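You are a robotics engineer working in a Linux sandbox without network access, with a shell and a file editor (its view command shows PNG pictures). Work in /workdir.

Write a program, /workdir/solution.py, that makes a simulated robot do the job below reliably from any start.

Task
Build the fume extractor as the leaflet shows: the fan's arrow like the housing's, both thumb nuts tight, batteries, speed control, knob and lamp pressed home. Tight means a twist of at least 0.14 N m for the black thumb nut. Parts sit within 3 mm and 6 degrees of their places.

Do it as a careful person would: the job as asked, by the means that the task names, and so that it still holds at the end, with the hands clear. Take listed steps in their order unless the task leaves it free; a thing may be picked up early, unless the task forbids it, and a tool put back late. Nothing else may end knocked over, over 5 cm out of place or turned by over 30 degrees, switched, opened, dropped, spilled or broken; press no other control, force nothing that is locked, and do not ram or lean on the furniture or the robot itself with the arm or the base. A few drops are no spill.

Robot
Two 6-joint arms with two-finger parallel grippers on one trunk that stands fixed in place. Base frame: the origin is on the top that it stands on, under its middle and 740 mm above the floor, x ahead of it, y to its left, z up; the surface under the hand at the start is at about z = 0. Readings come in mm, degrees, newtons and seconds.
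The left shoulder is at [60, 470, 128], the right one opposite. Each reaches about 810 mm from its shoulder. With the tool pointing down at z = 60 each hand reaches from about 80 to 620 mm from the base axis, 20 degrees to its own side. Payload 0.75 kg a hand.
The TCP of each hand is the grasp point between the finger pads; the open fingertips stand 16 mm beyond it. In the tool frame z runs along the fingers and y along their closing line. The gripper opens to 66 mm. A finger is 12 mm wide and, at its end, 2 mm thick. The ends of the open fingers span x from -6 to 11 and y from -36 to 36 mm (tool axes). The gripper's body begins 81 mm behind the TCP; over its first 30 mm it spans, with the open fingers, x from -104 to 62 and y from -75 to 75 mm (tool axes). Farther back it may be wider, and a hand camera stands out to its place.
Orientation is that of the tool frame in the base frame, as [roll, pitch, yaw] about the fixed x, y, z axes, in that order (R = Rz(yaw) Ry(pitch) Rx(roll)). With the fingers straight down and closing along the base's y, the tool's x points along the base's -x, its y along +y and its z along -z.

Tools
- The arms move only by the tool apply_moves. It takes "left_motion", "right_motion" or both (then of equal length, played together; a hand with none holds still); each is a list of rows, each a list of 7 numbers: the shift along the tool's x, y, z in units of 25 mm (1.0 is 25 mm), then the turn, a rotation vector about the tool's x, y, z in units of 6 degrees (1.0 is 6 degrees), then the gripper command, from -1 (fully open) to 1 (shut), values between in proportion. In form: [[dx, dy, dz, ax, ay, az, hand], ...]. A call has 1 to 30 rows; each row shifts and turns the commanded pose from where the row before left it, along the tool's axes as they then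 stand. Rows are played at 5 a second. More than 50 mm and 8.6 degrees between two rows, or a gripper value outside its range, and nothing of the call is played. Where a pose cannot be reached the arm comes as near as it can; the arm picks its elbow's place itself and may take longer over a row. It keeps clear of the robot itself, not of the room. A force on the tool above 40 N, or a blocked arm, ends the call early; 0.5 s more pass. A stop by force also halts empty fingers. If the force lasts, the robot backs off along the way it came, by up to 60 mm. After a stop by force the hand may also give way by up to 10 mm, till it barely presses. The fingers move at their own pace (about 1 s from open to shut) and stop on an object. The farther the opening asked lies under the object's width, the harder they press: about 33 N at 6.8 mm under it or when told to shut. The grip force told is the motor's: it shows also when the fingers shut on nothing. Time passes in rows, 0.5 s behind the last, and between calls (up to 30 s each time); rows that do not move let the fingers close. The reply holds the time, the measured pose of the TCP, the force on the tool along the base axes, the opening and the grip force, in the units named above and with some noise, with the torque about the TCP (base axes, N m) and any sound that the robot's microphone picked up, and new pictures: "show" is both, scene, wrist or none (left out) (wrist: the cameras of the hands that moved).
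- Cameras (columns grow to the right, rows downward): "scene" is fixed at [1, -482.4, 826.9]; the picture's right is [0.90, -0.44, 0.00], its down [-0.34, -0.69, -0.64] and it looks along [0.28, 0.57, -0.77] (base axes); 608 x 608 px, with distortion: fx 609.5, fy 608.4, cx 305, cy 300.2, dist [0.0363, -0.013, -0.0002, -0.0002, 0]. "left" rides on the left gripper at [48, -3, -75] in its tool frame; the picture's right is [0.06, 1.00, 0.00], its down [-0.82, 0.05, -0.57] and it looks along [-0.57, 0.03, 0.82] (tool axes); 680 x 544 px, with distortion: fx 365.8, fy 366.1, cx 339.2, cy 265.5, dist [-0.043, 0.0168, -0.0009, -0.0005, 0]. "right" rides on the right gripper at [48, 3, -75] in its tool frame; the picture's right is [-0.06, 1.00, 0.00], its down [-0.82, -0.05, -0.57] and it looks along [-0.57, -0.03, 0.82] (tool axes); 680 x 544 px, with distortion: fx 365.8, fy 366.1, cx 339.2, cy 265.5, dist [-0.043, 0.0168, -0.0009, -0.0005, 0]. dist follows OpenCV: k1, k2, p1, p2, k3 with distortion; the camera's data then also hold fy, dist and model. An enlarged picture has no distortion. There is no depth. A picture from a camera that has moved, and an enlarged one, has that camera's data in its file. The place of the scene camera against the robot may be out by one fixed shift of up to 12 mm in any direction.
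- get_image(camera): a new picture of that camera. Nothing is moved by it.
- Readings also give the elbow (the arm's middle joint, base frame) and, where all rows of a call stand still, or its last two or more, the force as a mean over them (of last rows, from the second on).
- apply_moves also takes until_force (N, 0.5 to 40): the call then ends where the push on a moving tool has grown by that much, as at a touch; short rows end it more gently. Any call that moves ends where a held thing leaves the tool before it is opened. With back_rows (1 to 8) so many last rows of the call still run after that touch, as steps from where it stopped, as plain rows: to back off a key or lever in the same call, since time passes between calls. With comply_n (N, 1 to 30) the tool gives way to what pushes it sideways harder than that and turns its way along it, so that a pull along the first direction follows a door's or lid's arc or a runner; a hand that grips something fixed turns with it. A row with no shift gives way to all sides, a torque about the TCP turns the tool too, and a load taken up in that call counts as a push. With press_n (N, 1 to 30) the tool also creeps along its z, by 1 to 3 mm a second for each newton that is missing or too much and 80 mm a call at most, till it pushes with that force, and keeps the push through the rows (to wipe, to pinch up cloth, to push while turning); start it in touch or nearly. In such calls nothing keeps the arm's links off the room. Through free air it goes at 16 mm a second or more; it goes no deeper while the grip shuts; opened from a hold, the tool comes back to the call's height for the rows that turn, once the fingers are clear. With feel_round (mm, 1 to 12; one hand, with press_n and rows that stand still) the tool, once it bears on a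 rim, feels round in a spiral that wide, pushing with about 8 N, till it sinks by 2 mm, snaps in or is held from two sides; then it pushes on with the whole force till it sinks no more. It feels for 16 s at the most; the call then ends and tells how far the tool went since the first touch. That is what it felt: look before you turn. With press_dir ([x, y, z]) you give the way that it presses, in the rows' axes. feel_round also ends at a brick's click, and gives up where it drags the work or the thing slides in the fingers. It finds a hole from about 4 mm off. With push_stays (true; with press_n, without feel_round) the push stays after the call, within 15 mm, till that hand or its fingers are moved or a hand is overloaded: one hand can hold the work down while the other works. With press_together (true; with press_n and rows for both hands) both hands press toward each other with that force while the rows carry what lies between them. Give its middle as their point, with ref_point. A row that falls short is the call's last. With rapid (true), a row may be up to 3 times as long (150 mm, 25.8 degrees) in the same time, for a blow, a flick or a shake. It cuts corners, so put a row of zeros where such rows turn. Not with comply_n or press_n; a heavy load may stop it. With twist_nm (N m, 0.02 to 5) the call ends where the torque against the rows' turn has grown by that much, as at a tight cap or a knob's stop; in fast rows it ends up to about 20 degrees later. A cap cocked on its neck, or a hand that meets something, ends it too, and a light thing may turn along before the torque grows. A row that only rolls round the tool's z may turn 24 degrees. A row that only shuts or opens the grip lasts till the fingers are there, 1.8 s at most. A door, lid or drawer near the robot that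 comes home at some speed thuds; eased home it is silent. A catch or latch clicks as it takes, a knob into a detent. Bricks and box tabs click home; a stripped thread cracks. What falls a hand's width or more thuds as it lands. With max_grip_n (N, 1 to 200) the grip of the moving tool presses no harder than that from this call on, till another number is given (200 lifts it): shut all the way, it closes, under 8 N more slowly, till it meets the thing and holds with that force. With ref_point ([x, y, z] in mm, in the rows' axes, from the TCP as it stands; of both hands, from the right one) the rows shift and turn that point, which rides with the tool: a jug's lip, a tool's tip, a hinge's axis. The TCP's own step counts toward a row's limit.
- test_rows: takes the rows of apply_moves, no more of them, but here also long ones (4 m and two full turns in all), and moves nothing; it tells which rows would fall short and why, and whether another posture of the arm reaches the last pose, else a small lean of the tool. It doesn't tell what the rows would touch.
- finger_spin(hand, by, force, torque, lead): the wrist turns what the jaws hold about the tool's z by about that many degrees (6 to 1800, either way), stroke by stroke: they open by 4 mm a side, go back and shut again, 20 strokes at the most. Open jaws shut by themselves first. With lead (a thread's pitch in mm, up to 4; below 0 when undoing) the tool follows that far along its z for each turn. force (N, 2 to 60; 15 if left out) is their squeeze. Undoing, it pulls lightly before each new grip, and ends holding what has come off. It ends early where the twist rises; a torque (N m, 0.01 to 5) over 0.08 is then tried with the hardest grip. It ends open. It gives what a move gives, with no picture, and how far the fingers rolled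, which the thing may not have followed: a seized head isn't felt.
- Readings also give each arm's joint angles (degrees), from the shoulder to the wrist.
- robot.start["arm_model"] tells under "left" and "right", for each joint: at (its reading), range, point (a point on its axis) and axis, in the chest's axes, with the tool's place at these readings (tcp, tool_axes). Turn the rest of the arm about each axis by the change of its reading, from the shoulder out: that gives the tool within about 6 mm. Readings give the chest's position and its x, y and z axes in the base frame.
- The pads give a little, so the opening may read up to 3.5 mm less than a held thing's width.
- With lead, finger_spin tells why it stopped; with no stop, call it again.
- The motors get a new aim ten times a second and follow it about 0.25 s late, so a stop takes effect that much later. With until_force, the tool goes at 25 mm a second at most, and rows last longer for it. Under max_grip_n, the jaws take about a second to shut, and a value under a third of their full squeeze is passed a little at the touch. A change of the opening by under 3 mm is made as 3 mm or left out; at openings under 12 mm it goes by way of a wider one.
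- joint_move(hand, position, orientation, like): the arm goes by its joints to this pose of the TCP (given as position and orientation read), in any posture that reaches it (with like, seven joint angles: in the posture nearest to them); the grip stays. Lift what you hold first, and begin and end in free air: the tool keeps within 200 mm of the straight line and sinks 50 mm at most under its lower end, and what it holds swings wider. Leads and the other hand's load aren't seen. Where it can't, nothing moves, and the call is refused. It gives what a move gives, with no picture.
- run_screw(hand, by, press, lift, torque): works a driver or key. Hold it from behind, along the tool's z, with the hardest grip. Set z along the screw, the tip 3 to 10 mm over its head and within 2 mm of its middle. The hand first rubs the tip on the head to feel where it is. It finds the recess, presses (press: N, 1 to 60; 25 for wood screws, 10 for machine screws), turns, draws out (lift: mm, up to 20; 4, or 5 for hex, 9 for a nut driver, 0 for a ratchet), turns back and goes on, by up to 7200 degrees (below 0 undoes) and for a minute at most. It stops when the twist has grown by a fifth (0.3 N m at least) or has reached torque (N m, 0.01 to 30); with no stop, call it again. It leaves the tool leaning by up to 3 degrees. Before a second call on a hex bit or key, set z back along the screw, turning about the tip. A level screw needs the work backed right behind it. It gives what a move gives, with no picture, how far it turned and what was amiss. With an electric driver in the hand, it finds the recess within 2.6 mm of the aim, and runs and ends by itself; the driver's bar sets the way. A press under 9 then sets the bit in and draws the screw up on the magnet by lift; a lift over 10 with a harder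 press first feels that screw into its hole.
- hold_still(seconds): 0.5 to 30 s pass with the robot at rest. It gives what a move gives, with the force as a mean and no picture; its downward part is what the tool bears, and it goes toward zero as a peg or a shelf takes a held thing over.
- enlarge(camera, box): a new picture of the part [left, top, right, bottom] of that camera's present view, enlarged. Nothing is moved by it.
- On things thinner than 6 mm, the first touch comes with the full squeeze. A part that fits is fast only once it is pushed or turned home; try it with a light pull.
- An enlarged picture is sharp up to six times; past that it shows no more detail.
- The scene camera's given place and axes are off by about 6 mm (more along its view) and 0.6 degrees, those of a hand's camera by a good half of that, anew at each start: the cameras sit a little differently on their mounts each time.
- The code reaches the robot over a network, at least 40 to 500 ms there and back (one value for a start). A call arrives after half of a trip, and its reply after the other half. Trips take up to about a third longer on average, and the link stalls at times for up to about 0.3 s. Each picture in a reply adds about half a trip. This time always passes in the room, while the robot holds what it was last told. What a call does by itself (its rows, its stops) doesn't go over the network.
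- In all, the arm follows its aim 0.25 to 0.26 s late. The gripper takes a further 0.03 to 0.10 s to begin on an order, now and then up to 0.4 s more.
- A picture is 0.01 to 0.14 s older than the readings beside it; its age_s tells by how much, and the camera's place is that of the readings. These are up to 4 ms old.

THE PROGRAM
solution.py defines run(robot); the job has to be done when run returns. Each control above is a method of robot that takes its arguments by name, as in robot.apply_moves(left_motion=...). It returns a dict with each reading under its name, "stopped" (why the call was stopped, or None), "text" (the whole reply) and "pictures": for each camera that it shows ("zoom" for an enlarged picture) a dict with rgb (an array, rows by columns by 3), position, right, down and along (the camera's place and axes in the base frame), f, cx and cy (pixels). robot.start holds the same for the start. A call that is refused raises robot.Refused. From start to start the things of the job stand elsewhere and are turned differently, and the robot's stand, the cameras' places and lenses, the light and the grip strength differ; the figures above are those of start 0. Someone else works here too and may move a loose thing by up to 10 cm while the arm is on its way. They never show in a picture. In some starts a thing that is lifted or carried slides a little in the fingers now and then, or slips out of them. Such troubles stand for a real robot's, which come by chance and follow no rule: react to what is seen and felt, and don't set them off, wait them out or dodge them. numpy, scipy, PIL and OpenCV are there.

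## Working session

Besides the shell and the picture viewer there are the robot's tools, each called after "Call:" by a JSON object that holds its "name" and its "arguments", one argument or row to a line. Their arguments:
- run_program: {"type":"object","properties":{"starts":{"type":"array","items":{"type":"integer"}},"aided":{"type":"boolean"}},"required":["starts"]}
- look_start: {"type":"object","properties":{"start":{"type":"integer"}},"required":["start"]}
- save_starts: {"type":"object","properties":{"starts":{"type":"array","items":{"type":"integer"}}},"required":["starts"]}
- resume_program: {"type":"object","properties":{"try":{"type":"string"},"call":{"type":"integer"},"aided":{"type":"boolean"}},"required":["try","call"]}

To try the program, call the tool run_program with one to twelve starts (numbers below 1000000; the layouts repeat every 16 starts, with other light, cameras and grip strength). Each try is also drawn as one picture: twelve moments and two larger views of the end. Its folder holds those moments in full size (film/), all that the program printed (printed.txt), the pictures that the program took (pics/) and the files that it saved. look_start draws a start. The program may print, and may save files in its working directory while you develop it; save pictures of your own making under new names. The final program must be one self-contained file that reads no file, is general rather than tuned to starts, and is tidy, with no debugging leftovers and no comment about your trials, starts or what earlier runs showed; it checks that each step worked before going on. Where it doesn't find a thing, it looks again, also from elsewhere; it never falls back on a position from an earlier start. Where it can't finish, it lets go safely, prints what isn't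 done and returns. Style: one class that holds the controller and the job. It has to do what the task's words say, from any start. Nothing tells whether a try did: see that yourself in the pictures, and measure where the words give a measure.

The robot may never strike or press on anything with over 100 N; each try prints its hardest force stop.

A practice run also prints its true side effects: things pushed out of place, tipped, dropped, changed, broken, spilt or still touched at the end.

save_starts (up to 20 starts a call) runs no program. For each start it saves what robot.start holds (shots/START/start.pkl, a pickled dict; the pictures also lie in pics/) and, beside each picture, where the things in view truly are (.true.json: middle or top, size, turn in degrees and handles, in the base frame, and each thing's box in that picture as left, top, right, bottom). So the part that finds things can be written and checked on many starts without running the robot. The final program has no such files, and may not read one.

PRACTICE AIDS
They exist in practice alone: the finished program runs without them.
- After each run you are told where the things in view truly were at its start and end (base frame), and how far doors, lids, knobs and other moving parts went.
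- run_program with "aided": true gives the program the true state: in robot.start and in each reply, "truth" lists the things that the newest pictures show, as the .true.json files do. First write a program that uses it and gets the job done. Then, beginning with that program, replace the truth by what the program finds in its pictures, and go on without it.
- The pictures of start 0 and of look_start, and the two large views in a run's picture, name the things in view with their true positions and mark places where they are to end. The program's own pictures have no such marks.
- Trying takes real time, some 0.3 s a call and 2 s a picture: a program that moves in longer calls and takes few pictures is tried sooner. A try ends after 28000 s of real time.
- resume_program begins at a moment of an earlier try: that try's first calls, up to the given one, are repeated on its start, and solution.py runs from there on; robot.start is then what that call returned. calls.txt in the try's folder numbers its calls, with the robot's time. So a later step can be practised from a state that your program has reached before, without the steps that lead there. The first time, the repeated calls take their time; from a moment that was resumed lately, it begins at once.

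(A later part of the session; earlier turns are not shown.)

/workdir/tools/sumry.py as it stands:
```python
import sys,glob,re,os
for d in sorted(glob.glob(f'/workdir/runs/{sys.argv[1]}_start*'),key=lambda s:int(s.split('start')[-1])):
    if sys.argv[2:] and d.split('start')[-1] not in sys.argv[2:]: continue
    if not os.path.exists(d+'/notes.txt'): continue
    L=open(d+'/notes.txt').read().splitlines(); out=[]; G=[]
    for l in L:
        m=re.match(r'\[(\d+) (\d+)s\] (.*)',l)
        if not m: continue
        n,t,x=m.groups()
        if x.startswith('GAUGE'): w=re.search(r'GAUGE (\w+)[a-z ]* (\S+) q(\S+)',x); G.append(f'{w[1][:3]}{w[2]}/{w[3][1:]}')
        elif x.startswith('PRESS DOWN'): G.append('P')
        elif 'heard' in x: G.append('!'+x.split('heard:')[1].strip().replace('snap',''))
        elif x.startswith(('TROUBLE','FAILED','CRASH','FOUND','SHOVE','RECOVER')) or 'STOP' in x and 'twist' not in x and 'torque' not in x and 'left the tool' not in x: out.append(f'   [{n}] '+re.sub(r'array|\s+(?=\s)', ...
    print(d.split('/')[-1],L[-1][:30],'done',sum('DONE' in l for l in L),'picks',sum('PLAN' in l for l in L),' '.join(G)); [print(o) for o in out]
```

Call:
{"name": "run_program", "arguments": {
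  "starts": [0,1,2,3,4,6,8,10,11,13,14,15]
}}

```text
start 0: the simulator could not run this start; take another

start 1: the program ran to its end; ended at 3418 s after 1301 calls; force stops 0; side effects: none; picture: runs/015_start1/film.png
truly, at the start (base frame, mm): intake grille middle [278.0, 377.0, 59.0], turned -90.0 degrees; fleece filter middle [278.0, 332.0, 59.0], turned -90.0 degrees; pleated filter middle [278.0, 284.0, 59.0], turned -90.0 degrees; carbon filter middle [278.0, 232.0, 59.0], turned -90.0 degrees; extractor fan middle [153.0, 283.0, 40.0], turned -124.0 degrees; intake grille middle [393.0, 377.0, 59.0], turned -90.0 degrees; extractor lid middle [403.0, 257.0, 30.0], turned -90.0 degrees; black thumb nut middle [410.0, -237.0, 14.0], turned 123.0 degrees; slide-in battery middle [476.0, -58.0, 20.0], turned 153.0 degrees; black thumb nut middle [270.0, -142.0, 14.0], turned -26.0 degrees; slide-in battery middle [218.0, -302.0, 18.0], turned 95.0 degrees; speed control middle [207.0, -215.0, 21.0], turned -76.0 degrees; speed knob middle [415.0, -79.0, 16.0], turned -25.0 degrees; pilot lamp middle [402.0, -295.0, 16.0], turned -173.0 degrees; extractor housing middle [306.0, 22.0, 67.0], turned -90.0 degrees; extractor work board middle [338.0, 32.0, 13.0], turned -90.0 degrees
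truly, at the end (base frame, mm): intake grille middle [310.0, -15.0, 65.0], turned 21.0 degrees; extractor lid middle [358.0, 7.0, 123.0], turned 22.0 degrees; black thumb nut middle [353.0, 65.0, 14.0], turned 17.0 degrees; slide-in battery middle [505.0, -15.0, 15.0], turned 0.0 degrees; black thumb nut middle [341.0, 49.0, 124.0], turned 41.0 degrees; slide-in battery middle [254.0, 95.0, 43.0], turned -90.0 degrees; speed control middle [256.0, 3.0, 29.0], turned 90.0 degrees; pilot lamp middle [259.0, -44.0, 35.0], turned -68.0 degrees; blue work t-shirt middle [351.0, -477.0, 44.0], its own corners (two of the hem, then the upper outer ends) [[343.0, -383.0, 3.0], [370.0, -488.0, 2.0], [222.0, -396.0, 12.0], [410.0, -408.0, 1.0]], the middle of its top edge [319.0, -587.0, 5.0], 12% lying open
thumb nut: the thumb nut is not on its stud
thumb nut: the thumb nut is not where it was
thumb nut: a straight move is out of reach
thumb nut: the thumb nut is not in its seat
FAILED 7 the thumb nut could not be fitted
thumb nut: the thumb nut is not where it was
thumb nut: a place can't be looked at
thumb nut: a place can't be looked at
thumb nut: the thumb nut is not where it was
FAILED 8 the thumb nut could not be fitted
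battery: the battery is not in its seat
battery: the battery is not in its seat
battery: the battery is not in its seat
battery: the battery is not in its seat
FAILED 9 the battery could not be fitted
battery: the battery is not in its seat
battery: the battery is not in its seat
battery: the battery is not in its seat
battery: the battery is not in its seat
FAILED 10 the battery could not be fitted
speed control: the speed control is not in its seat
speed control: the speed control is not in its seat
speed control: the speed control is not in its seat
speed control: the speed control is not in its seat
FAILED 11 the speed control could not be fitted
lamp: the fingers do not get to the lamp
lamp: the lamp is not in its seat
lamp: the lamp can't be found
lamp: the lamp is not in its seat
FAILED 12 the lamp could not be fitted
knob: the knob is not where it was
knob: the knob can't be found
knob: the knob can't be found
knob: the knob can't be found
FAILED 13 the knob could not be fitted
The fume extractor is built.

start 2: the simulator could not run this start; take another

start 3: the program ran to its end; ended at 2367 s after 1323 calls; force stops 1, the hardest at 40 N; side effects: none; picture: runs/015_start3/film.png
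truly, at the start (base frame, mm): intake grille middle [278.0, 377.0, 59.0], turned -90.0 degrees; fleece filter middle [278.0, 332.0, 59.0], turned -90.0 degrees; pleated filter middle [278.0, 284.0, 59.0], turned -90.0 degrees; carbon filter middle [278.0, 232.0, 59.0], turned -90.0 degrees; extractor fan middle [147.0, 65.0, 40.0], turned -52.0 degrees; intake grille middle [393.0, 377.0, 59.0], turned -90.0 degrees; extractor lid middle [403.0, 257.0, 30.0], turned -90.0 degrees; black thumb nut middle [246.0, -164.0, 14.0], turned 91.0 degrees; slide-in battery middle [470.0, -9.0, 18.0], turned -11.0 degrees; black thumb nut middle [379.0, -238.0, 14.0], turned 142.0 degrees; slide-in battery middle [342.0, -333.0, 18.0], turned 165.0 degrees; speed control middle [138.0, -134.0, 13.0], turned -61.0 degrees; speed knob middle [457.0, -139.0, 16.0], turned -133.0 degrees; pilot lamp middle [225.0, -218.0, 16.0], turned -165.0 degrees; extractor housing middle [306.0, 22.0, 67.0], turned -90.0 degrees; extractor work board middle [338.0, 32.0, 13.0], turned -90.0 degrees
truly, at the end (base frame, mm): intake grille middle [335.0, -31.0, 61.0], turned -90.0 degrees; extractor fan middle [335.0, -5.0, 54.0], turned -90.0 degrees; extractor lid middle [334.0, 24.0, 116.0], turned -91.0 degrees; black thumb nut middle [379.0, 23.0, 120.0], turned -108.0 degrees; slide-in battery middle [257.0, 96.0, 53.0], turned 90.0 degrees; black thumb nut middle [290.0, 24.0, 120.0], turned 127.0 degrees; slide-in battery middle [257.0, 54.0, 53.0], turned -90.0 degrees; speed control middle [256.0, 2.0, 39.0], turned 90.0 degrees; speed knob middle [256.0, 2.0, 56.0], turned -42.0 degrees; pilot lamp middle [256.0, -46.0, 46.0], turned 56.0 degrees; blue work t-shirt middle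 [351.0, -477.0, 44.0], its own corners (two of the hem, then the upper outer ends) [[343.0, -383.0, 3.0], [370.0, -488.0, 2.0], [222.0, -396.0, 12.0], [410.0, -408.0, 1.0]], the middle of its top edge [319.0, -587.0, 5.0], 12% lying open
grille: the grille is not in its seat
thumb nut: the thumb nut is not on its stud
thumb nut: the thumb nut is not on its stud
thumb nut: the thumb nut is not in its seat
thumb nut: a place can't be looked at
FAILED 7 the thumb nut could not be fitted
thumb nut: the thumb nut is not on its stud
thumb nut: the thumb nut lies where it can't be grasped
thumb nut: the thumb nut lies where it can't be grasped
thumb nut: the thumb nut lies where it can't be grasped
FAILED 8 the thumb nut could not be fitted
battery: the battery does not go into its seat
battery: the battery does not go into its seat
battery: the battery jams on the way into its seat
lamp: the lamp is not where it was
knob: the knob does not go into its seat
The fume extractor is built.

start 4: the program ran to its end; ended at 1702 s after 820 calls; force stops 0; side effects: none; picture: runs/015_start4/film.png
truly, at the start (base frame, mm): intake grille middle [278.0, 377.0, 59.0], turned -90.0 degrees; fleece filter middle [278.0, 332.0, 59.0], turned -90.0 degrees; pleated filter middle [278.0, 284.0, 59.0], turned -90.0 degrees; carbon filter middle [278.0, 232.0, 59.0], turned -90.0 degrees; extractor fan middle [125.0, 178.0, 13.0], turned -5.0 degrees; intake grille middle [393.0, 377.0, 59.0], turned -90.0 degrees; extractor lid middle [403.0, 257.0, 30.0], turned -90.0 degrees; black thumb nut middle [209.0, -157.0, 14.0], turned 21.0 degrees; slide-in battery middle [451.0, 87.0, 18.0], turned 5.0 degrees; black thumb nut middle [378.0, -305.0, 14.0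], turned 83.0 degrees; slide-in battery middle [157.0, -113.0, 10.0], turned 93.0 degrees; speed control middle [129.0, -42.0, 13.0], turned 102.0 degrees; speed knob middle [452.0, -33.0, 16.0], turned 31.0 degrees; pilot lamp middle [320.0, -337.0, 16.0], turned 30.0 degrees; extractor housing middle [306.0, 22.0, 67.0], turned -90.0 degrees; extractor work board middle [338.0, 32.0, 13.0], turned -90.0 degrees
truly, at the end (base frame, mm): extractor fan middle [149.0, 175.0, 13.0], turned 18.0 degrees; intake grille middle [393.0, 377.0, 59.0], turned -90.0 degrees; extractor lid middle [334.0, 21.0, 117.0], turned -90.0 degrees; black thumb nut middle [368.0, 23.0, 125.0], turned 72.0 degrees; slide-in battery middle [254.0, 92.0, 53.0], turned 90.0 degrees; black thumb nut middle [253.0, 49.0, 94.0], turned 87.0 degrees; slide-in battery middle [255.0, 50.0, 53.0], turned 90.0 degrees; speed control middle [269.0, -133.0, 21.0], turned 30.0 degrees; pilot lamp middle [255.0, -49.0, 46.0], turned 152.0 degrees; blue work t-shirt middle [351.0, -477.0, 44.0], its own corners (two of the hem, then the upper outer ends) [[343.0, -383.0, 3.0], [370.0, -488.0, 2.0], [222.0, -396.0, 12.0], [410.0, -408.0, 1.0]], the middle of its top edge [319.0, -587.0, 5.0], 12% lying open
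fan: the fan did not stand up
fan: the fan lies where it can't be grasped
fan: the fan lies where it can't be grasped
fan: the fan lies where it can't be grasped
FAILED 0 the fan could not be fitted
grille: the grille is not where it was
grille: the grille lies where it can't be grasped
grille: the grille lies where it can't be grasped
grille: the grille lies where it can't be grasped
grille: the grille lies where it can't be grasped
FAILED 5 the grille could not be fitted
thumb nut: the thumb nut is not in its seat
thumb nut: the thumb nut does not go into its seat
thumb nut: the thumb nut does not go into its seat
thumb nut: there is no free way for the arm
FAILED 7 the thumb nut could not be fitted
thumb nut: the thumb nut lies where it can't be grasped
thumb nut: there is no free way for the arm
thumb nut: there is no free way for the arm
thumb nut: there is no free way for the arm
FAILED 8 the thumb nut could not be fitted
speed control: the speed control is not where it was
speed control: the speed control is not where it was
speed control: the speed control is not where it was
speed control: the speed control is not where it was
FAILED 11 the speed control could not be fitted
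knob: the knob is not in its seat
knob: the knob lies where it can't be grasped
knob: the knob lies where it can't be grasped
knob: the knob lies where it can't be grasped
FAILED 13 the knob could not be fitted
The fume extractor is built.

start 6: the simulator could not run this start; take another

start 8: the simulator could not run this start; take another

start 10: the program ran to its end; ended at 239 s after 74 calls; force stops 0; side effects: none; picture: runs/015_start10/film.png
truly, at the start (base frame, mm): intake grille middle [278.0, 377.0, 59.0], turned -90.0 degrees; fleece filter middle [278.0, 332.0, 59.0], turned -90.0 degrees; pleated filter middle [278.0, 284.0, 59.0], turned -90.0 degrees; carbon filter middle [278.0, 232.0, 59.0], turned -90.0 degrees; extractor fan middle [205.0, 338.0, 48.0], turned 173.0 degrees; intake grille middle [393.0, 377.0, 59.0], turned -90.0 degrees; extractor lid middle [416.0, 294.0, 30.0], turned -177.0 degrees; black thumb nut middle [205.0, -142.0, 14.0], turned 25.0 degrees; slide-in battery middle [484.0, -84.0, 17.0], turned 0.0 degrees; black thumb nut middle [323.0, -350.0, 14.0], turned 6.0 degrees; slide-in battery middle [159.0, -161.0, 10.0], turned 6.0 degrees; speed control middle [66.0, -194.0, 13.0], turned 27.0 degrees; speed knob middle [410.0, 138.0, 16.0], turned 130.0 degrees; pilot lamp middle [206.0, -288.0, 16.0], turned -80.0 degrees; blue work t-shirt middle [351.0, -477.0, 44.0], its own corners (two of the hem, then the upper outer ends) [[342.0, -383.0, 3.0], [370.0, -488.0, 2.0], [221.0, -396.0, 12.0], [410.0, -408.0, 1.0]], the middle of its top edge [318.0, -587.0, 5.0], 12% lying open; extractor housing middle [306.0, 22.0, 67.0], turned -90.0 degrees
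truly, at the end (base frame, mm): intake grille middle [278.0, 377.0, 59.0], turned -90.0 degrees; fleece filter middle [278.0, 332.0, 59.0], turned -90.0 degrees; pleated filter middle [278.0, 284.0, 59.0], turned -90.0 degrees; carbon filter middle [278.0, 232.0, 59.0], turned -90.0 degrees; extractor fan middle [205.0, 338.0, 48.0], turned 173.0 degrees; intake grille middle [393.0, 377.0, 59.0], turned -90.0 degrees; extractor lid middle [416.0, 294.0, 30.0], turned -177.0 degrees; black thumb nut middle [205.0, -142.0, 14.0], turned 25.0 degrees; slide-in battery middle [484.0, -84.0, 17.0], turned 0.0 degrees; black thumb nut middle [323.0, -350.0, 14.0], turned 6.0 degrees; slide-in battery middle [159.0, -161.0, 10.0], turned 6.0 degrees; speed control middle [66.0, -194.0, 13.0], turned 27.0 degrees; speed knob middle [410.0, 138.0, 16.0], turned 130.0 degrees; pilot lamp middle [206.0, -288.0, 16.0], turned -80.0 degrees; blue work t-shirt middle [351.0, -477.0, 44.0], its own corners (two of the hem, then the upper outer ends) [[342.0, -383.0, 3.0], [370.0, -488.0, 2.0], [221.0, -396.0, 12.0], [410.0, -408.0, 1.0]], the middle of its top edge [318.0, -587.0, 5.0], 12% lying open
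m
pleated filter: there is no free way for the arm
pleated filter: there is no free way for the arm
FAILED 2 the pleated filter could not be fitted
carbon filter: there is no free way for the arm
carbon filter: there is no free way for the arm
carbon filter: there is no free way for the arm
carbon filter: there is no free way for the arm
FAILED 3 the carbon filter could not be fitted
grille: there is no free way for the arm
grille: there is no free way for the arm
grille: there is no free way for the arm
grille: there is no free way for the arm
FAILED 4 the grille could not be fitted
grille: there is no free way for the arm
grille: there is no free way for the arm
grille: there is no free way for the arm
grille: there is no free way for the arm
FAILED 5 the grille could not be fitted
lid: there is no free way for the arm
lid: there is no free way for the arm
lid: there is no free way for the arm
lid: there is no free way for the arm
FAILED 6 the lid could not be fitted
thumb nut: there is no free way for the arm
thumb nut: there is no free way for the arm
thumb nut: there is no free way for the arm
thumb nut: there is no free way for the arm
FAILED 7 the thumb nut could not be fitted
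thumb nut: there is no free way for the arm
thumb nut: there is no free way for the arm
thumb nut: there is no free way for the arm
thumb nut: there is no free way for the arm
FAILED 8 the thumb nut could not be fitted
battery: there is no free way for the arm
battery: there is no free way for the arm
battery: there is no free way for the arm
battery: there is no free way for the arm
FAILED 9 the battery could not be fitted
battery: there is no free way for the arm
battery: there is no free way for the arm
battery: there is no free way for the arm
battery: there is no free way for the arm
FAILED 10 the battery could not be fitted
speed control: there is no free way for the arm
speed control: there is no free way for the arm
speed control: there is no free way for the arm
speed control: there is no free way for the arm
FAILED 11 the speed control could not be fitted
lamp: there is no free way for the arm
lamp: there is no free way for the arm
lamp: there is no free way for the arm
lamp: there is no free way for the arm
FAILED 12 the lamp could not be fitted
knob: there is no free way for the arm
knob: there is no free way for the arm
knob: there is no free way for the arm
knob: there is no free way for the arm
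FAILED 13 the knob could not be fitted
The fume extractor is built.

start 11: the simulator could not run this start; take another

start 13: the simulator could not run this start; take another

start 14: the program ran to its end; ended at 2168 s after 969 calls; force stops 0; side effects: none; picture: runs/015_start14/film.png
truly, at the start (base frame, mm): intake grille middle [278.0, 377.0, 59.0], turned -90.0 degrees; fleece filter middle [278.0, 332.0, 59.0], turned -90.0 degrees; pleated filter middle [278.0, 284.0, 59.0], turned -90.0 degrees; carbon filter middle [278.0, 232.0, 59.0], turned -90.0 degrees; extractor fan middle [178.0, 326.0, 40.0], turned 1.0 degrees; intake grille middle [393.0, 377.0, 59.0], turned -90.0 degrees; extractor lid middle [403.0, 257.0, 30.0], turned -90.0 degrees; black thumb nut middle [96.0, -9.0, 6.0], turned -46.0 degrees; slide-in battery middle [451.0, -60.0, 18.0], turned 7.0 degrees; black thumb nut middle [372.0, -268.0, 14.0], turned 111.0 degrees; slide-in battery middle [339.0, -338.0, 18.0], turned -118.0 degrees; speed knob middle [436.0, -156.0, 16.0], turned 72.0 degrees; pilot lamp middle [237.0, -223.0, 16.0], turned 152.0 degrees; extractor housing middle [306.0, 22.0, 67.0], turned -90.0 degrees; extractor work board middle [338.0, 32.0, 13.0], turned -90.0 degrees; leaflet middle [608.0, 32.0, 133.0], turned -90.0 degrees
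truly, at the end (base frame, mm): intake grille middle [333.0, -32.0, 61.0], turned -90.0 degrees; intake grille middle [335.0, 78.0, 61.0], turned -90.0 degrees; extractor lid middle [333.0, 23.0, 117.0], turned -91.0 degrees; black thumb nut middle [378.0, 23.0, 120.0], turned 105.0 degrees; slide-in battery middle [256.0, 96.0, 53.0], turned 90.0 degrees; black thumb nut middle [127.0, 27.0, 6.0], turned 158.0 degrees; slide-in battery middle [256.0, 54.0, 53.0], turned -90.0 degrees; speed control middle [89.0, -114.0, 13.0], turned 90.0 degrees; speed knob middle [258.0, 3.0, 26.0], turned -158.0 degrees; pilot lamp middle [256.0, -46.0, 46.0], turned -57.0 degrees; blue work t-shirt middle [351.0, -477.0, 44.0], its own corners (two of the hem, then the upper outer ends) [[343.0, -383.0, 3.0], [370.0, -488.0, 2.0], [222.0, -396.0, 12.0], [410.0, -408.0, 1.0]], the middle of its top edge [319.0, -587.0, 5.0], 12% lying open
thumb nut: the thumb nut is not where it was
thumb nut: the thumb nut is not tight
thumb nut: the thumb nut is not in its seat
thumb nut: a place can't be looked at
FAILED 7 the thumb nut could not be fitted
thumb nut: there is no free way for the arm
thumb nut: there is no free way for the arm
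thumb nut: there is no free way for the arm
thumb nut: there is no free way for the arm
FAILED 8 the thumb nut could not be fitted
battery: there is no free way for the arm
battery: there is no free way for the arm
battery: the battery is not where it was
battery: the battery is not where it was
speed control: the speed control is not where it was
speed control: the speed control is not where it was
speed control: the speed control is not where it was
speed control: the speed control is not where it was
FAILED 11 the speed control could not be fitted
lamp: the lamp does not go into its seat
knob: the knob is not in its seat
knob: the knob lies where it can't be grasped
knob: the knob lies where it can't be grasped
knob: the knob lies where it can't be grasped
FAILED 13 the knob could not be fitted
The fume extractor is built.

start 15: the program did not end by itself; ended at 99 s after 40 calls; force stops 0; side effects: none; picture: runs/015_start15/film.png
truly, at the start (base frame, mm): intake grille middle [278.0, 327.0, 59.0], turned -90.0 degrees; fleece filter middle [278.0, 282.0, 59.0], turned -90.0 degrees; pleated filter middle [278.0, 234.0, 59.0], turned -90.0 degrees; carbon filter middle [278.0, 182.0, 59.0], turned -90.0 degrees; extractor fan middle [169.0, 135.0, 40.0], turned 159.0 degrees; intake grille middle [393.0, 327.0, 59.0], turned -90.0 degrees; extractor lid middle [403.0, 239.0, 30.0], turned 15.0 degrees; black thumb nut middle [306.0, -282.0, 14.0], turned -4.0 degrees; slide-in battery middle [465.0, -54.0, 18.0], turned -57.0 degrees; black thumb nut middle [374.0, -348.0, 14.0], turned -114.0 degrees; slide-in battery middle [428.0, -262.0, 18.0], turned -92.0 degrees; speed control middle [293.0, -378.0, 21.0], turned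 126.0 degrees; speed knob middle [336.0, -214.0, 16.0], turned -65.0 degrees; pilot lamp middle [265.0, -279.0, 16.0], turned 165.0 degrees; extractor housing middle [306.0, -28.0, 67.0], turned -90.0 degrees; extractor work board middle [338.0, -18.0, 13.0], turned -90.0 degrees
truly, at the end (base frame, mm): intake grille middle [278.0, 327.0, 59.0], turned -90.0 degrees; fleece filter middle [278.0, 282.0, 59.0], turned -90.0 degrees; pleated filter middle [278.0, 234.0, 59.0], turned -90.0 degrees; carbon filter middle [278.0, 182.0, 59.0], turned -90.0 degrees; extractor fan middle [169.0, 135.0, 40.0], turned 159.0 degrees; intake grille middle [393.0, 327.0, 59.0], turned -90.0 degrees; extractor lid middle [403.0, 239.0, 30.0], turned 15.0 degrees; black thumb nut middle [306.0, -282.0, 14.0], turned -4.0 degrees; slide-in battery middle [465.0, -54.0, 18.0], turned -57.0 degrees; black thumb nut middle [374.0, -348.0, 14.0], turned -114.0 degrees; slide-in battery middle [428.0, -262.0, 18.0], turned -92.0 degrees; speed control middle [293.0, -378.0, 21.0], turned 126.0 degrees; speed knob middle [336.0, -214.0, 16.0], turned -65.0 degrees; pilot lamp middle [265.0, -279.0, 16.0], turned 165.0 degrees; blue work t-shirt middle [351.0, -527.0, 44.0], its own corners (two of the hem, then the upper outer ends) [[342.0, -433.0, 3.0], [370.0, -538.0, 2.0], [221.0, -446.0, 12.0], [410.0, -458.0, 1.0]], the middle of its top edge [318.0, -637.0, 5.0], 12% lying open; leaflet middle [617.0, -34.0, 133.0], turned -89.0 degrees
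```

```bash
cd /workdir; free -m; df -h . | tail -1; ls -d runs/015*; for s in 0 2 6 8 11 13 15; do echo "== $s"; ls runs/015_start$s 2>/dev/null | tr '\n' ' '; tail -n 2 runs/015_start$s/notes.txt 2>/dev/null| cut -c1-200; tail -n 3 runs/015_start$s/printed.txt 2>/dev/null; done; du -sh runs
```

```text
               total        used        free      shared  buff/cache   available
Mem:            3984         296        3763          13          97        3688
Swap:              0           0           0
/dev/vda        252G  4.6G   77G   6% /
runs/015_start0
runs/015_start1
runs/015_start10
runs/015_start11
runs/015_start13
runs/015_start14
runs/015_start15
runs/015_start2
runs/015_start3
runs/015_start4
runs/015_start6
runs/015_start8
== 0
looks notes.txt pics printed.txt solution.py [31 73s] look l 0.58 [-2.43  0.98 -1.17 -0.09  0.42 -0.01]
[33 79s] look l 0.68 [-0.88 -0.3   0.61 -0.03  0.12 -0.02]
== 2
looks notes.txt pics printed.txt solution.py [37 84s]   at hint grille 0.74
[37 84s]   at hint grille 0.43
== 6
looks notes.txt pics printed.txt solution.py [38 96s]   at hint grille 0.66
[38 96s]   at hint grille 0.50
== 8
looks notes.txt pics printed.txt solution.py [26 63s] look l 0.83 [ 9.91 -4.81  2.93 -1.35  2.18 -2.87]
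[28 68s] look l 0.81 [ 1.21 -0.41  2.87 -0.16 -0.35  0.19]
== 11
looks notes.txt pics printed.txt solution.py [36 80s]   at hint grille 0.75
[36 80s]   at hint grille 0.44
== 13
looks notes.txt pics printed.txt solution.py [37 97s]   at hint grille 0.73
[37 97s]   at hint grille 0.43
== 15
calls.txt film film.png looks notes.txt pics printed.txt solution.py [38 95s] look l 0.83 [-0.41 -0.93  0.45  0.1  -0.   -0.21]
[40 99s] look l 0.86 [-0.47 -0.89  0.26  0.17  0.08 -0.02]
3.1G	runs
```

```bash
cd /workdir; python3 tools/sumry.py 015 3 | cut -c1-400; grep -n "roll to\|OVERT\|opening 0 \|STOP\|GAUGE thumb" runs/015_start3/notes.txt | sed -n '8,50p' | cut -c1-200
```

```text
015_start3 [1323 2367s] END done 12 picks 23 fan-0.3/.44 fle-0.5/.67 ple-1.3/.79 car-0.7/.80 gri2.0/.25 P gri-0.6/.41 gri-0.9/.42 lid0.4/.70 thu4.3/.35 thu0.1/.27 thu-0.2/.42 thu6.3/.37 bat8.1/.63 P ! / stopped in row 9 (left hand): the force on the tool passed its limit at 40 N (the readings are from after the stop); the commanded pose is now the measured one bat0.1/.74 bat7.7/.53 P ! bat-0.4/.81
   [195] TROUBLE in gauge Lost('the grille is not in its seat') ['gauge']
   [195] RECOVER grille (([ 0.4, 54.8, 63. ]), ([0.01, 0.02, 1. ]))
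   [199] FOUND grille (([-0.6, 55.1, 61. ]), ([-0.01, -0.01, 1. ]))
   [384] TROUBLE in advance Lost('the thumb nut is not on its stud') ['advance', 'over', 'tighten']
   [387] RECOVER thumb nut (([ 44.7, -0.1, 124.3]), ([-0. , 0.01, 1. ]))
   [391] FOUND thumb nut (([ 44.9, 0.3, 120. ]), ([0., 0., 1.]))
   [451] TROUBLE in advance Lost('the thumb nut is not on its stud') ['advance', 'over', 'tighten']
   [454] RECOVER thumb nut (([ 45.1, 0.8, 120.1]), ([-0., 0., 1.]))
   [458] FOUND thumb nut (([ 44.5, -0.4, 119.9]), ([0., 0., 1.]))
   [518] TROUBLE in gauge Lost('the thumb nut is not in its seat') ['gauge']
   [521] RECOVER thumb nut (([ 44.1, -1. , 119.8]), ([-0.01, -0.01, 1. ]))
   [523] TROUBLE in examine Trouble("a place can't be looked at") ['examine', 'look_at']
   [523] FAILED 7 the thumb nut could not be fitted
   [631] TROUBLE in advance Lost('the thumb nut is not on its stud') ['advance', 'over', 'tighten']
   [634] RECOVER thumb nut (([-44.2, 0.2, 126.3]), ([0., 0., 1.]))
   [636] FOUND thumb nut (([-104.6, 73.5, 18.5]), ([1. , 0.03, 0. ]))
   [636] SHOVE (([-104.6, 73.5, 18.5]), ([1. , 0.03, 0. ]))
   [636] TROUBLE in shove Trouble("the thumb nut lies where it can't be grasped") ['shove']
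   [636] SHOVE (([-104.6, 73.5, 18.5]), ([1. , 0.03, 0. ]))
   [636] TROUBLE in shove Trouble("the thumb nut lies where it can't be grasped") ['shove']
   [636] SHOVE (([-104.6, 73.5, 18.5]), ([1. , 0.03, 0. ]))
   [636] TROUBLE in shove Trouble("the thumb nut lies where it can't be grasped") ['shove']
   [636] FAILED 8 the thumb nut could not be fitted
   [767] TROUBLE in advance Trouble('the battery does not go into its seat') ['advance', 'carry_out', 'insert', 'enter']
   [873] TROUBLE in advance Trouble('the battery does not go into its seat') ['advance', 'carry_out', 'insert', 'enter']
   [970] TROUBLE in advance Trouble('the battery jams on the way into its seat') ['advance', 'carry_out', 'insert', 'lower']
   [1014]  STOP apply_moves stopped in row 9 (left hand): the force on the tool passed its limit at 40 N (the readings are from after the stop); the commanded pose is now the measu
   [1135] TROUBLE in pick Lost('the lamp is not where it was') ['pick', 'sight_part']
   [1138] RECOVER lamp (([-107.6, -239.7, 16.2]), ([0.09, 0.99, 0.07]))
   [1142] FOUND lamp (([ -46.3, -170.5, 16.2]), ([1. , 0. , 0.07]))
   [1278] TROUBLE in advance Trouble('the knob does not go into its seat') ['advance', 'carry_out', 'insert', 'enter']
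218:[270 539s]   opening 0 20.4 moved [-0.1   0.3   0.2   0.08 -0.05  0.  ]
234:[294 583s]   opening 0 20.2 moved [-0.1  0.  -0.4 -0.   0.  -0. ]
244:[308 611s] GAUGE thumb nut 4.3 q0.35 [ 0.22 -0.1   4.29 -0.44 -0.15  0.02]
248:[319 629s]   opening 0 21.0 moved [-0.08  1.41  0.21  0.1   0.03  0.09]
249:[321 634s]   roll to 160.0 got 159.4 at [ 44.57   1.01 116.36] T [0.14, 0.1, 0.12] F [ 10.6 -15.6   8.6] w 21.0 18.8
251:[324 641s]   roll to -160.0 got -159.1 at [ 44.35   2.29 116.47] T [-0.09, -0.01, -0.11] F [-8.4 10.1 -5.3] w 33.0 0.0
253:[328 645s]   opening 0 21.0 moved [ 0.    0.   -0.   -0.1  -0.03  0.09]
254:[330 650s]   roll to 160.0 got 159.1 at [ 44.45   1.31 115.78] T [-0.17, -0.06, 0.11] F [ 2.5 -4.1  4.1] w 21.0 19.6
256:[333 656s]   roll to -160.0 got -159.3 at [ 45.45   0.42 118.21] T [-0.02, 0.0, -0.14] F [ 4.1 -5.8  2.9] w 33.0 0.0
258:[335 658s]   opening 0 21.0 moved [ 0.5   0.   -0.8  -0.01 -0.    0.2 ]
259:[337 664s]   roll to 160.0 got 159.1 at [ 46.58   0.14 116.14] T [0.15, 0.01, 0.16] F [-1.7  1.5 -0.3] w 21.0 19.0
261:[340 670s]   roll to -160.0 got -159.2 at [ 46.88   0.53 115.03] T [-0.08, -0.15, -0.13] F [ 3.2 -4.4 -0.8] w 33.0 0.1
263:[342 672s]   opening 0 20.7 moved [ 1.29 -0.72  0.53 -0.12 -0.36  0.4 ]
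264:[344 678s]   roll to 160.0 got 159.2 at [ 46.61   0.13 119.26] T [0.09, -0.03, 0.17] F [-4.3  5.  -0.5] w 20.4 18.1
266:[347 684s]   roll to -160.0 got -159.1 at [ 46.55   0.62 119.77] T [0.13, -0.03, -0.12] F [ 0.4 -0.1 -0.1] w 33.4 0.0
268:[351 688s]   opening 0 20.2 moved [ 0.99  0.09  0.84  0.24 -0.14  0.13]
269:[353 694s]   roll to 160.0 got 158.9 at [ 46.83  -0.11 118.06] T [0.02, 0.03, 0.15] F [ 3.3 -4.9  4. ] w 20.2 19.1
271:[356 700s]   roll to -160.0 got -159.5 at [ 46.51   0.54 118.67] T [-0.16, 0.02, -0.12] F [-8.1 11.7 -5. ] w 33.2 0.0
273:[359 704s]   opening 0 20.2 moved [ 0.8   0.6   0.12  0.02 -0.1   0.2 ]
274:[361 709s]   roll to 160.0 got 159.1 at [ 45.94   0.59 116.28] T [0.05, 0.22, 0.1] F [ 4.7 -6.4  5.7] w 20.2 18.3
276:[364 715s]   roll to -160.0 got -159.1 at [ 46.37   0.36 114.68] T [0.11, 0.03, -0.11] F [ 12.9 -16.5   6.2] w 33.2 0.0
278:[367 719s]   opening 0 20.4 moved [ 1.49 -0.09 -2.62 -0.12  0.07 -0.02]
279:[369 726s]   roll to 160.0 got 159.1 at [ 48.42  -0.84 114.79] T [0.15, -0.01, 0.35] F [-6.6  6.9 -3.1] w 20.4 18.9
281:[372 733s]   roll to -160.0 got -159.6 at [ 51.3    1.88 115.29] T [0.13, 0.03, -0.13] F [-0.9  3.3 -0.1] w 33.5 0.5
283:[374 736s]   opening 0 20.6 moved [ 0.1  -0.94  5.04 -0.37 -0.53  0.01]
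284:[376 739s]    STOP apply_moves stopped in row 5 (left hand): the held thing left the tool; the commanded pose is now the measured one
286:[376 739s]   roll to 160.0 got -64.0 at [ 31.59  -4.82 120.64] T [0.06, 0.09, -0.11] F [ 0.5 -2.   1.4] w 0.0 26.1
288:[380 745s]   roll to -160.0 got -159.2 at [ 37.47  -6.83 125.26] T [0.07, 0.14, -0.4] F [ 17.5 -20.4   4.3] w 34.0 3.0
290:[384 751s]   opening 0 0.0 moved [12.01  6.48  2.75  0.03 -0.93  1.55]
302:[395 772s] GAUGE thumb nut 0.1 q0.27 [ 0.64  0.8   0.05 -0.18 -0.09 -0.01]
306:[404 789s]   opening 0 20.2 moved [-0.17  1.    0.25  0.   -0.31 -0.42]
307:[406 792s]    STOP apply_moves stopped in row 6 (left hand): the held thing left the tool; the commanded pose is now the measured one
309:[406 792s]   roll to 160.0 got -52.3 at [ 33.46   2.03 119.36] T [-0.05, -0.13, -0.09] F [-5.9  7.6 -2.2] w 0.0 26.0
311:[410 798s]   roll to -160.0 got -158.8 at [ 39.51  -5.13 121.34] T [-0.16, -0.09, -0.32] F [-1.9  2.3 -1.4] w 33.5 1.4
313:[414 802s]   opening 0 20.6 moved [ 0.4  -0.2  -0.21 -0.09 -0.02 -0.11]
314:[416 812s]   roll to -120.0 got -121.0 at [ 42.59  -4.63 118.73] T [-0.18, -0.21, 0.31] F [-8.2 10.3 -2.6] w 19.2 17.3
316:[419 816s]   roll to -160.0 got -159.3 at [ 42.31  -3.97 115.55] T [0.08, 0.06, -0.13] F [ 5.6 -6.9  0.3] w 33.2 0.0
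318:[422 820s]   opening 0 21.0 moved [ 1.1   0.4   0.01 -0.07 -0.12  0.09]
319:[424 824s]    STOP apply_moves stopped in row 8 (left hand): the torque grew by the amount asked; the commanded pose is now the measured one
321:[424 824s]   roll to 160.0 got -28.7 at [ 59.36  -2.2  120.6 ] T [-0.21, -0.24, -0.08] F [-8.4 11.7 -7.2] w 15.8 14.7
322:[426 827s]    STOP apply_moves stopped in row 3 (left hand): the held thing left the tool; the commanded pose is now the measured one
325:[429 832s]   roll to -160.0 got -159.2 at [ 69.08   0.58 128.15] T [0.16, -0.02, -0.12] F [ 0.1  1.5 -0.1] w 33.0 0.2
327:[432 836s]   opening 0 21.0 moved [ 1.29 -0.21  0.51 -0.07 -0.12  0.11]
```

```bash
cd /workdir; dmesg 2>/dev/null | grep -i "killed process" | tail -8 | cut -c1-170; ls -l --time-style=full-iso runs/015_start*/notes.txt | awk '{print $7,$9}'; grep -n "roll to\|opening 0 \|STOP\|GAUGE thumb\|TROUBLE\|look" runs/015_start1/notes.txt | awk -F'[][ ]' '$2>=290 && $2<=440' | sed -n '1,60p' | cut -c1-170
```

```text
22:14:10.560275005 runs/015_start0/notes.txt
00:30:16.715908272 runs/015_start1/notes.txt
22:39:18.060207305 runs/015_start10/notes.txt
22:14:16.704274729 runs/015_start11/notes.txt
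22:32:40.360225165 runs/015_start13/notes.txt
23:52:57.920008814 runs/015_start14/notes.txt
22:32:43.704225015 runs/015_start15/notes.txt
22:32:39.772225192 runs/015_start2/notes.txt
00:30:10.555908549 runs/015_start3/notes.txt
23:38:50.532046869 runs/015_start4/notes.txt
22:32:37.480225295 runs/015_start6/notes.txt
22:14:09.036275074 runs/015_start8/notes.txt
243:[295 675s] look l 0.82 [-0.   0.   0.1  0.  -0.  -0. ]
244:[298 682s] look l 0.85 [ 0.29  0.65 -0.6   0.12  0.11 -0.06]
245:[298 682s] GAUGE thumb nut 4.5 q0.31 [ 0.32 -0.32  4.5  -0.55  0.14  0.03]
246:[301 692s] look l 0.90 [ 0.14 -0.02 -0.3   0.1   0.07  0.03]
249:[309 704s]   opening 0 20.6 moved [ 1.1  -0.69  4.63 -0.76 -0.69 -0.01]
250:[311 710s]   roll to 160.0 got 158.9 at [ 47.34  -1.23 124.48] T [0.08, 0.11, 0.16] F [-5.2  6.1  0.4] w 20.6 18.8
252:[314 717s]   roll to -160.0 got -159.4 at [ 47.96  -1.32 125.18] T [0.02, -0.11, -0.11] F [-3.1  4.8 -3.1] w 32.6 0.2
254:[318 723s]   opening 0 21.1 moved [-0.39  0.99  1.2   0.   -0.   -0.1 ]
255:[320 729s]   roll to 160.0 got 158.9 at [ 45.31   0.47 119.55] T [0.02, 0.18, 0.13] F [ 4.6 -8.1  3.8] w 21.1 18.8
257:[323 736s]   roll to -160.0 got -159.9 at [ 46.31  -0.63 119.31] T [0.06, 0.11, -0.13] F [ 10.1 -13.5   3.6] w 33.1 0.1
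259:[327 742s]   opening 0 20.5 moved [ 0.2  -0.61 -0.47 -0.17 -0.14 -0.1 ]
260:[329 748s]   roll to 160.0 got 159.2 at [ 46.84  -0.77 116.78] T [0.1, 0.16, 0.12] F [-2.7  3.   1.2] w 20.3 18.6
262:[332 755s]   roll to -160.0 got -159.5 at [ 47.19  -1.1  119.51] T [-0.05, -0.09, -0.05] F [-5.6  7.5 -2.9] w 33.2 0.0
264:[335 760s]   opening 0 20.3 moved [ 1.29 -0.18 -2.13  0.31 -0.03 -0.  ]
265:[337 765s]   roll to 160.0 got 158.9 at [ 45.3    0.37 115.91] T [0.17, -0.06, 0.16] F [ 4.1 -5.9  4.6] w 20.2 18.4
267:[340 772s]   roll to -160.0 got -159.7 at [ 45.33  -0.17 120.04] T [0.03, 0.11, -0.11] F [0.4 1.  0.2] w 33.2 0.0
269:[344 778s]   opening 0 20.9 moved [ 0.7   0.11  0.2   0.02 -0.1  -0.  ]
270:[346 784s]   roll to 160.0 got 158.9 at [ 45.41   0.24 118.3 ] T [0.16, 0.05, 0.11] F [ 2.7 -5.   4.3] w 20.9 19.0
272:[349 791s]   roll to -160.0 got -159.5 at [ 46.51  -1.47 120.78] T [0.09, -0.02, -0.11] F [  8.4 -10.7   3.2] w 32.9 0.1
274:[353 796s]   opening 0 21.1 moved [ 0.51  0.4  -0.1  -0.    0.    0.1 ]
275:[355 803s]   roll to 160.0 got 158.9 at [ 45.21   0.34 118.9 ] T [0.06, 0.1, 0.12] F [ 2.1 -4.8  4.2] w 21.1 19.3
277:[358 810s]   roll to -160.0 got -159.2 at [ 46.05  -0.83 120.25] T [0.13, 0.08, -0.12] F [ 4.3 -5.6  1.7] w 33.1 0.1
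279:[361 814s]   opening 0 20.5 moved [ 0.6  -1.31 -0.66 -0.25 -0.26 -0.1 ]
280:[363 821s]   roll to 160.0 got 159.3 at [ 51.51  -1.69 117.93] T [-0.08, -0.28, 0.33] F [-2.8  4.7 -0.6] w 19.3 17.5
282:[366 828s]   roll to -160.0 got -158.1 at [ 34.53 -16.76 136.37] T [-0.38, -0.06, -0.76] F [-8.2  5.4  5.3] w 35.3 6.8
284:[370 840s]   opening 0 31.0 moved [ 2.03  2.31 -0.92  0.22 -0.05  0.3 ]
285:[370 840s] TROUBLE in advance Lost('the thumb nut is not on its stud') ['advance', 'tighten']
289:[375 852s] look l 0.60 [-0.34  0.09  0.85 -0.16  0.05  0.01]
290:[377 857s] look l 0.77 [-0.45 -0.09 -0.15  0.03 -0.07 -0.02]
295:[380 875s] look r 0.33 [ 0.19  0.33  0.03  0.04 -0.13  0.01]
296:[380 875s] TROUBLE in pick Lost('the thumb nut is not where it was') ['pick', 'sight_part']
300:[385 885s] look r 0.44 [ 0.19  1.42  0.62 -0.3  -0.07 -0.03]
301:[387 889s] look r 0.59 [-0.42  0.54  0.84 -0.21  0.04 -0.03]
306:[389 897s] look r 0.55 [-0.51 -0.11 -1.05 -0.13  0.06  0.12]
308:[391 901s] look r 0.81 [ 0.03  0.03 -0.22 -0.04 -0.05  0.03]
312:[397 910s]   opening 0 20.8 moved [-0.52  1.63 -0.1   0.14  0.    0.2 ]
313:[401 922s] look r 0.48 [ 0.21  0.04 -1.87 -0.14  0.   -0.03]
318:[409 936s] look r 0.40 [ 0.52  0.03  0.47  0.05 -0.05  0.16]
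322:[412 948s] look l 0.31 [ 0.1 -0.2  0.1 -0.  -0.  -0. ]
324:[414 952s] look l 0.31 [-0.1   0.2  -0.22  0.14  0.03 -0.  ]
328:[420 962s]   opening 0 20.8 moved [-0.01 -1.3   0.85 -0.33 -0.14  0.1 ]
329:[424 971s] look l 0.23 [ 0.1 -0.  -0.2  0.  -0.   0. ]
331:[426 975s] look l 0.24 [-0.05 -0.28 -0.56 -0.    0.    0.  ]
333:[426 975s] TROUBLE in advance Trouble('a straight move is out of reach') ['enter', 'line_up', 'settle', 'glide']
335:[431 986s] look l 0.14 [-0.1   0.2  -0.32  0.14  0.03 -0.  ]
341:[439 1003s] look l 0.36 [-0.24  0.01  0.34 -0.06  0.07  0.05]
```

View /workdir/runs/015_start1/film.png

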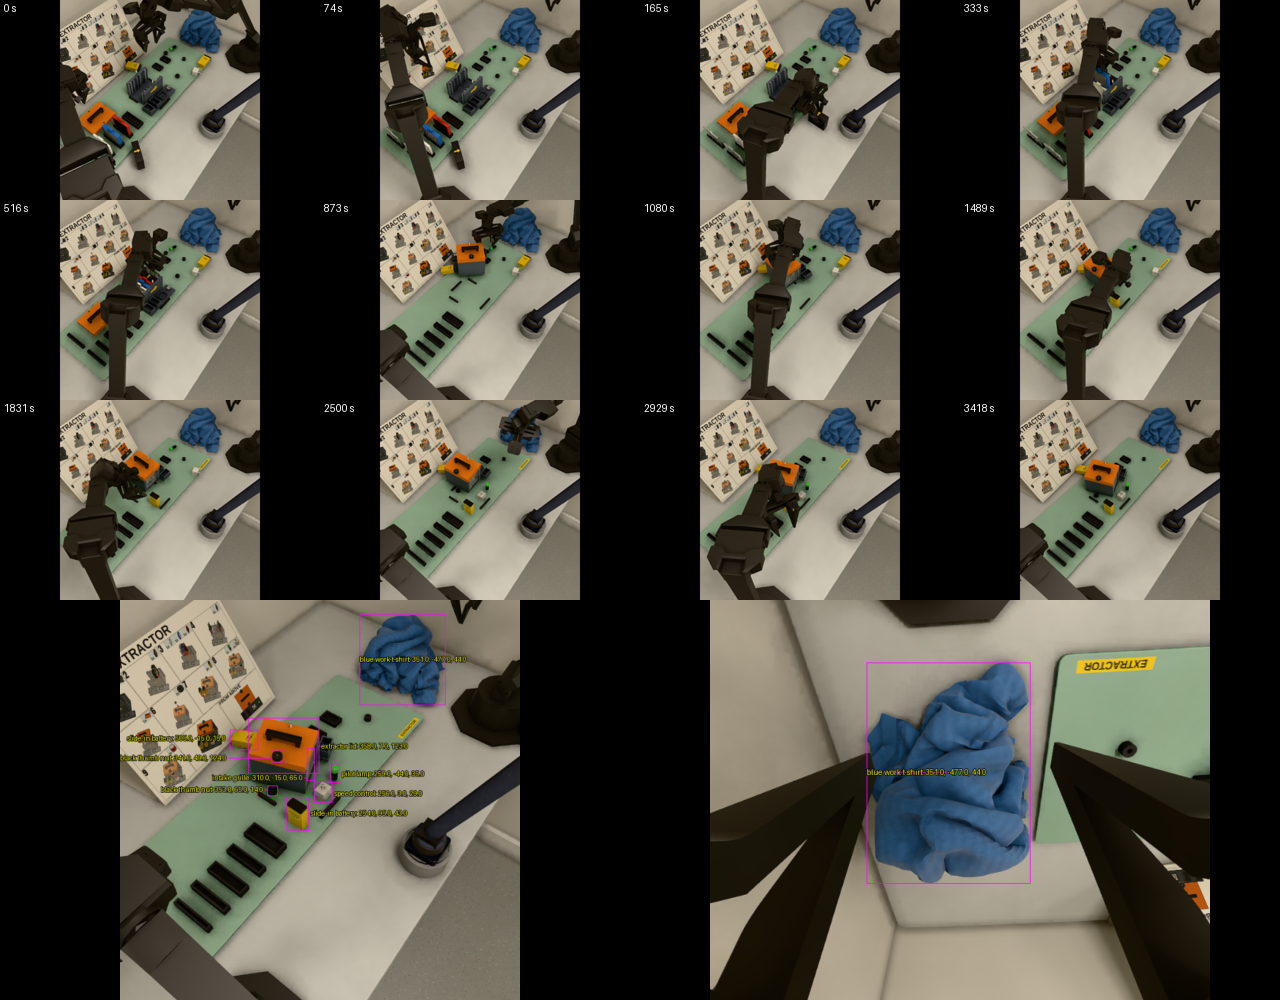

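```bash
cd /workdir; python3 tools/sumry.py 015 4 14 | cut -c1-330 | grep -v "in shove\|SHOVE" | sed 's/TROUBLE in //' | head -75; python3 tools/sumry.py 015 1 10 | cut -c1-200 | grep -A3 "^015"
```

```text
015_start4 [820 1702s] END done 8 picks 23 fle-0.7/.75 ple-1.0/.81 car0.5/.77 gri-0.5/.68 lid0.7/.67 bat2.9/.69 P ! bat0.6/.63 ! bat-0.4/.63 lam1.7/.53 P ! lam0.7/.60
   [62] stand_up Lost('the fan did not stand up') ['stand_up', 'tip_up']
   [62] RECOVER fan (([-130.4, 156.7, 45.7]), ([-0. , -1. , 0.06]))
   [66] FOUND fan (([-208.2, 426.9, 41.6]), ([-0.12, 0.01, 0.99]))
   [97] FAILED 0 the fan could not be fitted
   [183] pick Lost('the grille is not where it was') ['pick', 'sight_part']
   [186] RECOVER grille (([ 60.1, 355.2, 58.7]), ([ 0., -0., 1.]))
   [188] FOUND grille (([222.6, 282. , 2.1]), ([-0.02, -1. , -0.01]))
   [212] FAILED 5 the grille could not be fitted
   [313] gauge Lost('the thumb nut is not in its seat') ['gauge']
   [313] RECOVER thumb nut (([ 43.5, 2.5, 128.8]), ([-0., -0., 1.]))
   [315] FOUND thumb nut (([193.2, 25.9, 10.5]), ([-0.05, 1. , 0. ]))
   [426] advance Trouble('the thumb nut does not go into its seat') ['advance', 'carry_out', 'insert', 'enter']
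   [541] advance Trouble('the thumb nut does not go into its seat') ['advance', 'carry_out', 'insert', 'enter']
   [543] back_off Trouble('there is no free way for the arm') ['put_down', 'bring', 'travel', 'route']
   [543] FAILED 7 the thumb nut could not be fitted
   [545] back_off Trouble('there is no free way for the arm') ['put_down', 'bring', 'travel', 'route']
   [547] back_off Trouble('there is no free way for the arm') ['put_down', 'bring', 'travel', 'route']
   [549] back_off Trouble('there is no free way for the arm') ['put_down', 'bring', 'travel', 'route']
   [551] back_off Trouble('there is no free way for the arm') ['put_down', 'bring', 'travel', 'route']
   [551] FAILED 8 the thumb nut could not be fitted
   [553] back_off Trouble('there is no free way for the arm') ['put_down', 'bring', 'travel', 'route']
   [670] pick Lost('the speed control is not where it was') ['pick', 'sight_part']
   [673] RECOVER speed control (([-203.3, -64.3, 13.1]), ([ 0.98, 0.22, -0.01]))
   [677] FOUND speed control (([-204.3, -63.4, 13. ]), ([ 0.98, 0.2 , -0. ]))
   [681] pick Lost('the speed control is not where it was') ['pick', 'sight_part']
   [684] RECOVER speed control (([-203.5, -64.1, 13.4]), ([ 0.98, 0.22, -0.01]))
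   [688] FOUND speed control (([-206.4, -60.7, 11.7]), ([ 0.97, 0.22, -0.11]))
   [719] pick Lost('the speed control is not where it was') ['pick', 'sight_part']
   [719] RECOVER speed control (([ -64.8, -154.6, 21. ]), ([ 0.5 , -0.87, 0. ]))
   [723] FOUND speed control (([ -65. , -154.2, 21. ]), ([ 0.5 , -0.87, -0. ]))
   [726] pick Lost('the speed control is not where it was') ['pick', 'sight_part']
   [726] FAILED 11 the speed control could not be fitted
   [812] gauge Lost('the knob is not in its seat') ['gauge']
   [812] RECOVER knob (([-76.1, -21. , 26.7]), ([-0.01, -0.02, 1. ]))
   [818] FOUND knob (([-75.5, -21.6, 25.8]), ([ 0.04, -0.06, 1. ]))
   [818] FAILED 13 the knob could not be fitted
015_start14 [969 2168s] END done 10 picks 27 fan0.3/.49 fle-1.0/.84 ple-1.3/.84 car-0.8/.82 gri0.6/.36 gri-0.7/.44 lid0.4/.76 thu4.5/.37 thu1.0/.42 bat3.4/.73 P ! bat-0.3/.73 bat5.0/.79 P ! bat-0.3/.84 lam2.5/.69 P ! lam1.0/.68
   [69] RECOVER thumb nut None
   [72] FOUND thumb nut (([-229.6, -31.5, 11.9]), ([ 0.65, -0.27, 0.71]))
   [72] RECOVER fan None
   [128] FOUND fan (([-155. , 304.4, 40. ]), ([-0., -0., 1.]))
   [329] pick Lost('the thumb nut is not where it was') ['pick', 'sight_part']
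   [332] RECOVER thumb nut (([-228.5, -34.4, 11.7]), ([ 0.65, -0.27, 0.71]))
   [337] FOUND thumb nut (([-236.5, -32.3, 6.1]), ([ 0., -0., 1.]))
   [515] advance Trouble('the thumb nut is not tight') ['advance', 'tighten']
   [545] gauge Lost('the thumb nut is not in its seat') ['gauge']
   [545] RECOVER thumb nut (([ 44.7, 0.3, 121. ]), ([-0., 0., 1.]))
   [547] examine Trouble("a place can't be looked at") ['examine', 'look_at']
   [547] FAILED 7 the thumb nut could not be fitted
   [569] examine Trouble('there is no free way for the arm') ['examine', 'look_at', 'travel', 'route']
   [578] FAILED 8 the thumb nut could not be fitted
   [581] pick Trouble('there is no free way for the arm') ['pick', 'travel', 'route']
   [584] pick Trouble('there is no free way for the arm') ['pick', 'travel', 'route']
   [613] pick Lost('the battery is not where it was') ['pick', 'sight_part']
   [613] RECOVER battery (([-236.4, 157.1, 37.1]), ([-0.04, 0. , 1. ]))
   [617] FOUND battery (([-224.4, 161. , 35. ]), ([-0., -0., 1.]))
   [669] pick Lost('the battery is not where it was') ['pick', 'sight_part']
   [672] RECOVER battery (([124.4, -83.8, 22.5]), ([-0.98, -0.18, -0.04]))
   [676] FOUND battery (([117.6, -81.7, 18. ]), ([-0.99, -0.15, -0. ]))
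   [776] pick Lost('the speed control is not where it was') ['pick', 'sight_part']
   [779] RECOVER speed control (([-246.4, -141.7, 11. ]), ([ 1. , -0. , 0.02]))
   [783] FOUND speed control (([-246.8, -134.5, 13. ]), ([1. , 0.01, 0. ]))
   [785] pick Lost('the speed control is not where it was') ['pick', 'sight_part']
   [785] RECOVER speed control (([-246.8, -134.5, 13. ]), ([1. , 0.01, 0. ]))
   [789] FOUND speed control (([-242.2, -135.1, 13. ]), ([ 1. , -0.01, 0. ]))
   [791] pick Lost('the speed control is not where it was') ['pick', 'sight_part']
   [791] RECOVER speed control (([-242.2, -135.1, 13. ]), ([ 1. , -0.01, 0. ]))
   [795] FOUND speed control (([-246.1, -137.6, 13. ]), ([1. , 0.02, 0. ]))
   [799] pick Lost('the speed control is not where it was') ['pick', 'sight_part']
   [799] FAILED 11 the speed control could not be fitted
   [875] advance Trouble('the lamp does not go into its seat') ['advance', 'carry_out', 'insert', 'enter']
   [959] gauge Lost('the knob is not in its seat') ['gauge']
   [962] RECOVER knob (([-77.7, -18.5, 33.6]), ([-0.01, -0.01, 1. ]))
   [967] FOUND knob (([-75.9, -20.3, 25.8]), ([-0.03, 0.02, 1. ]))
015_start1 [1301 3418s] END done 7 picks 29 fan-0.0/.42 fle-1.2/.81 ple-1.1/.80 car-0.7/.80 gri1.8/.36 gri-1.3/.50 lid0.4/.73 thu4.5/.31 !thud bat-10.4/.77 P bat-8.7/.61 P
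   [370] TROUBLE in advance Lost('the thumb nut is not on its stud') ['advance', 'tighten']
   [373] RECOVER thumb nut (([ 44.8, -0.3, 124.5]), ([0. , 0.01, 1. ]))
   [377] FOUND thumb nut (([-183.9, 387.9, 11.7]), ([-0.48, 0.47, 0.74]))
--
015_start10 [74 239s] END done 0 picks 52 
   [51] RECOVER fan None
   [71] TROUBLE in recover Trouble('there is no free way for the arm') ['recover', 'scan', 'travel', 'route']
   [74] RECOVER fan None
```

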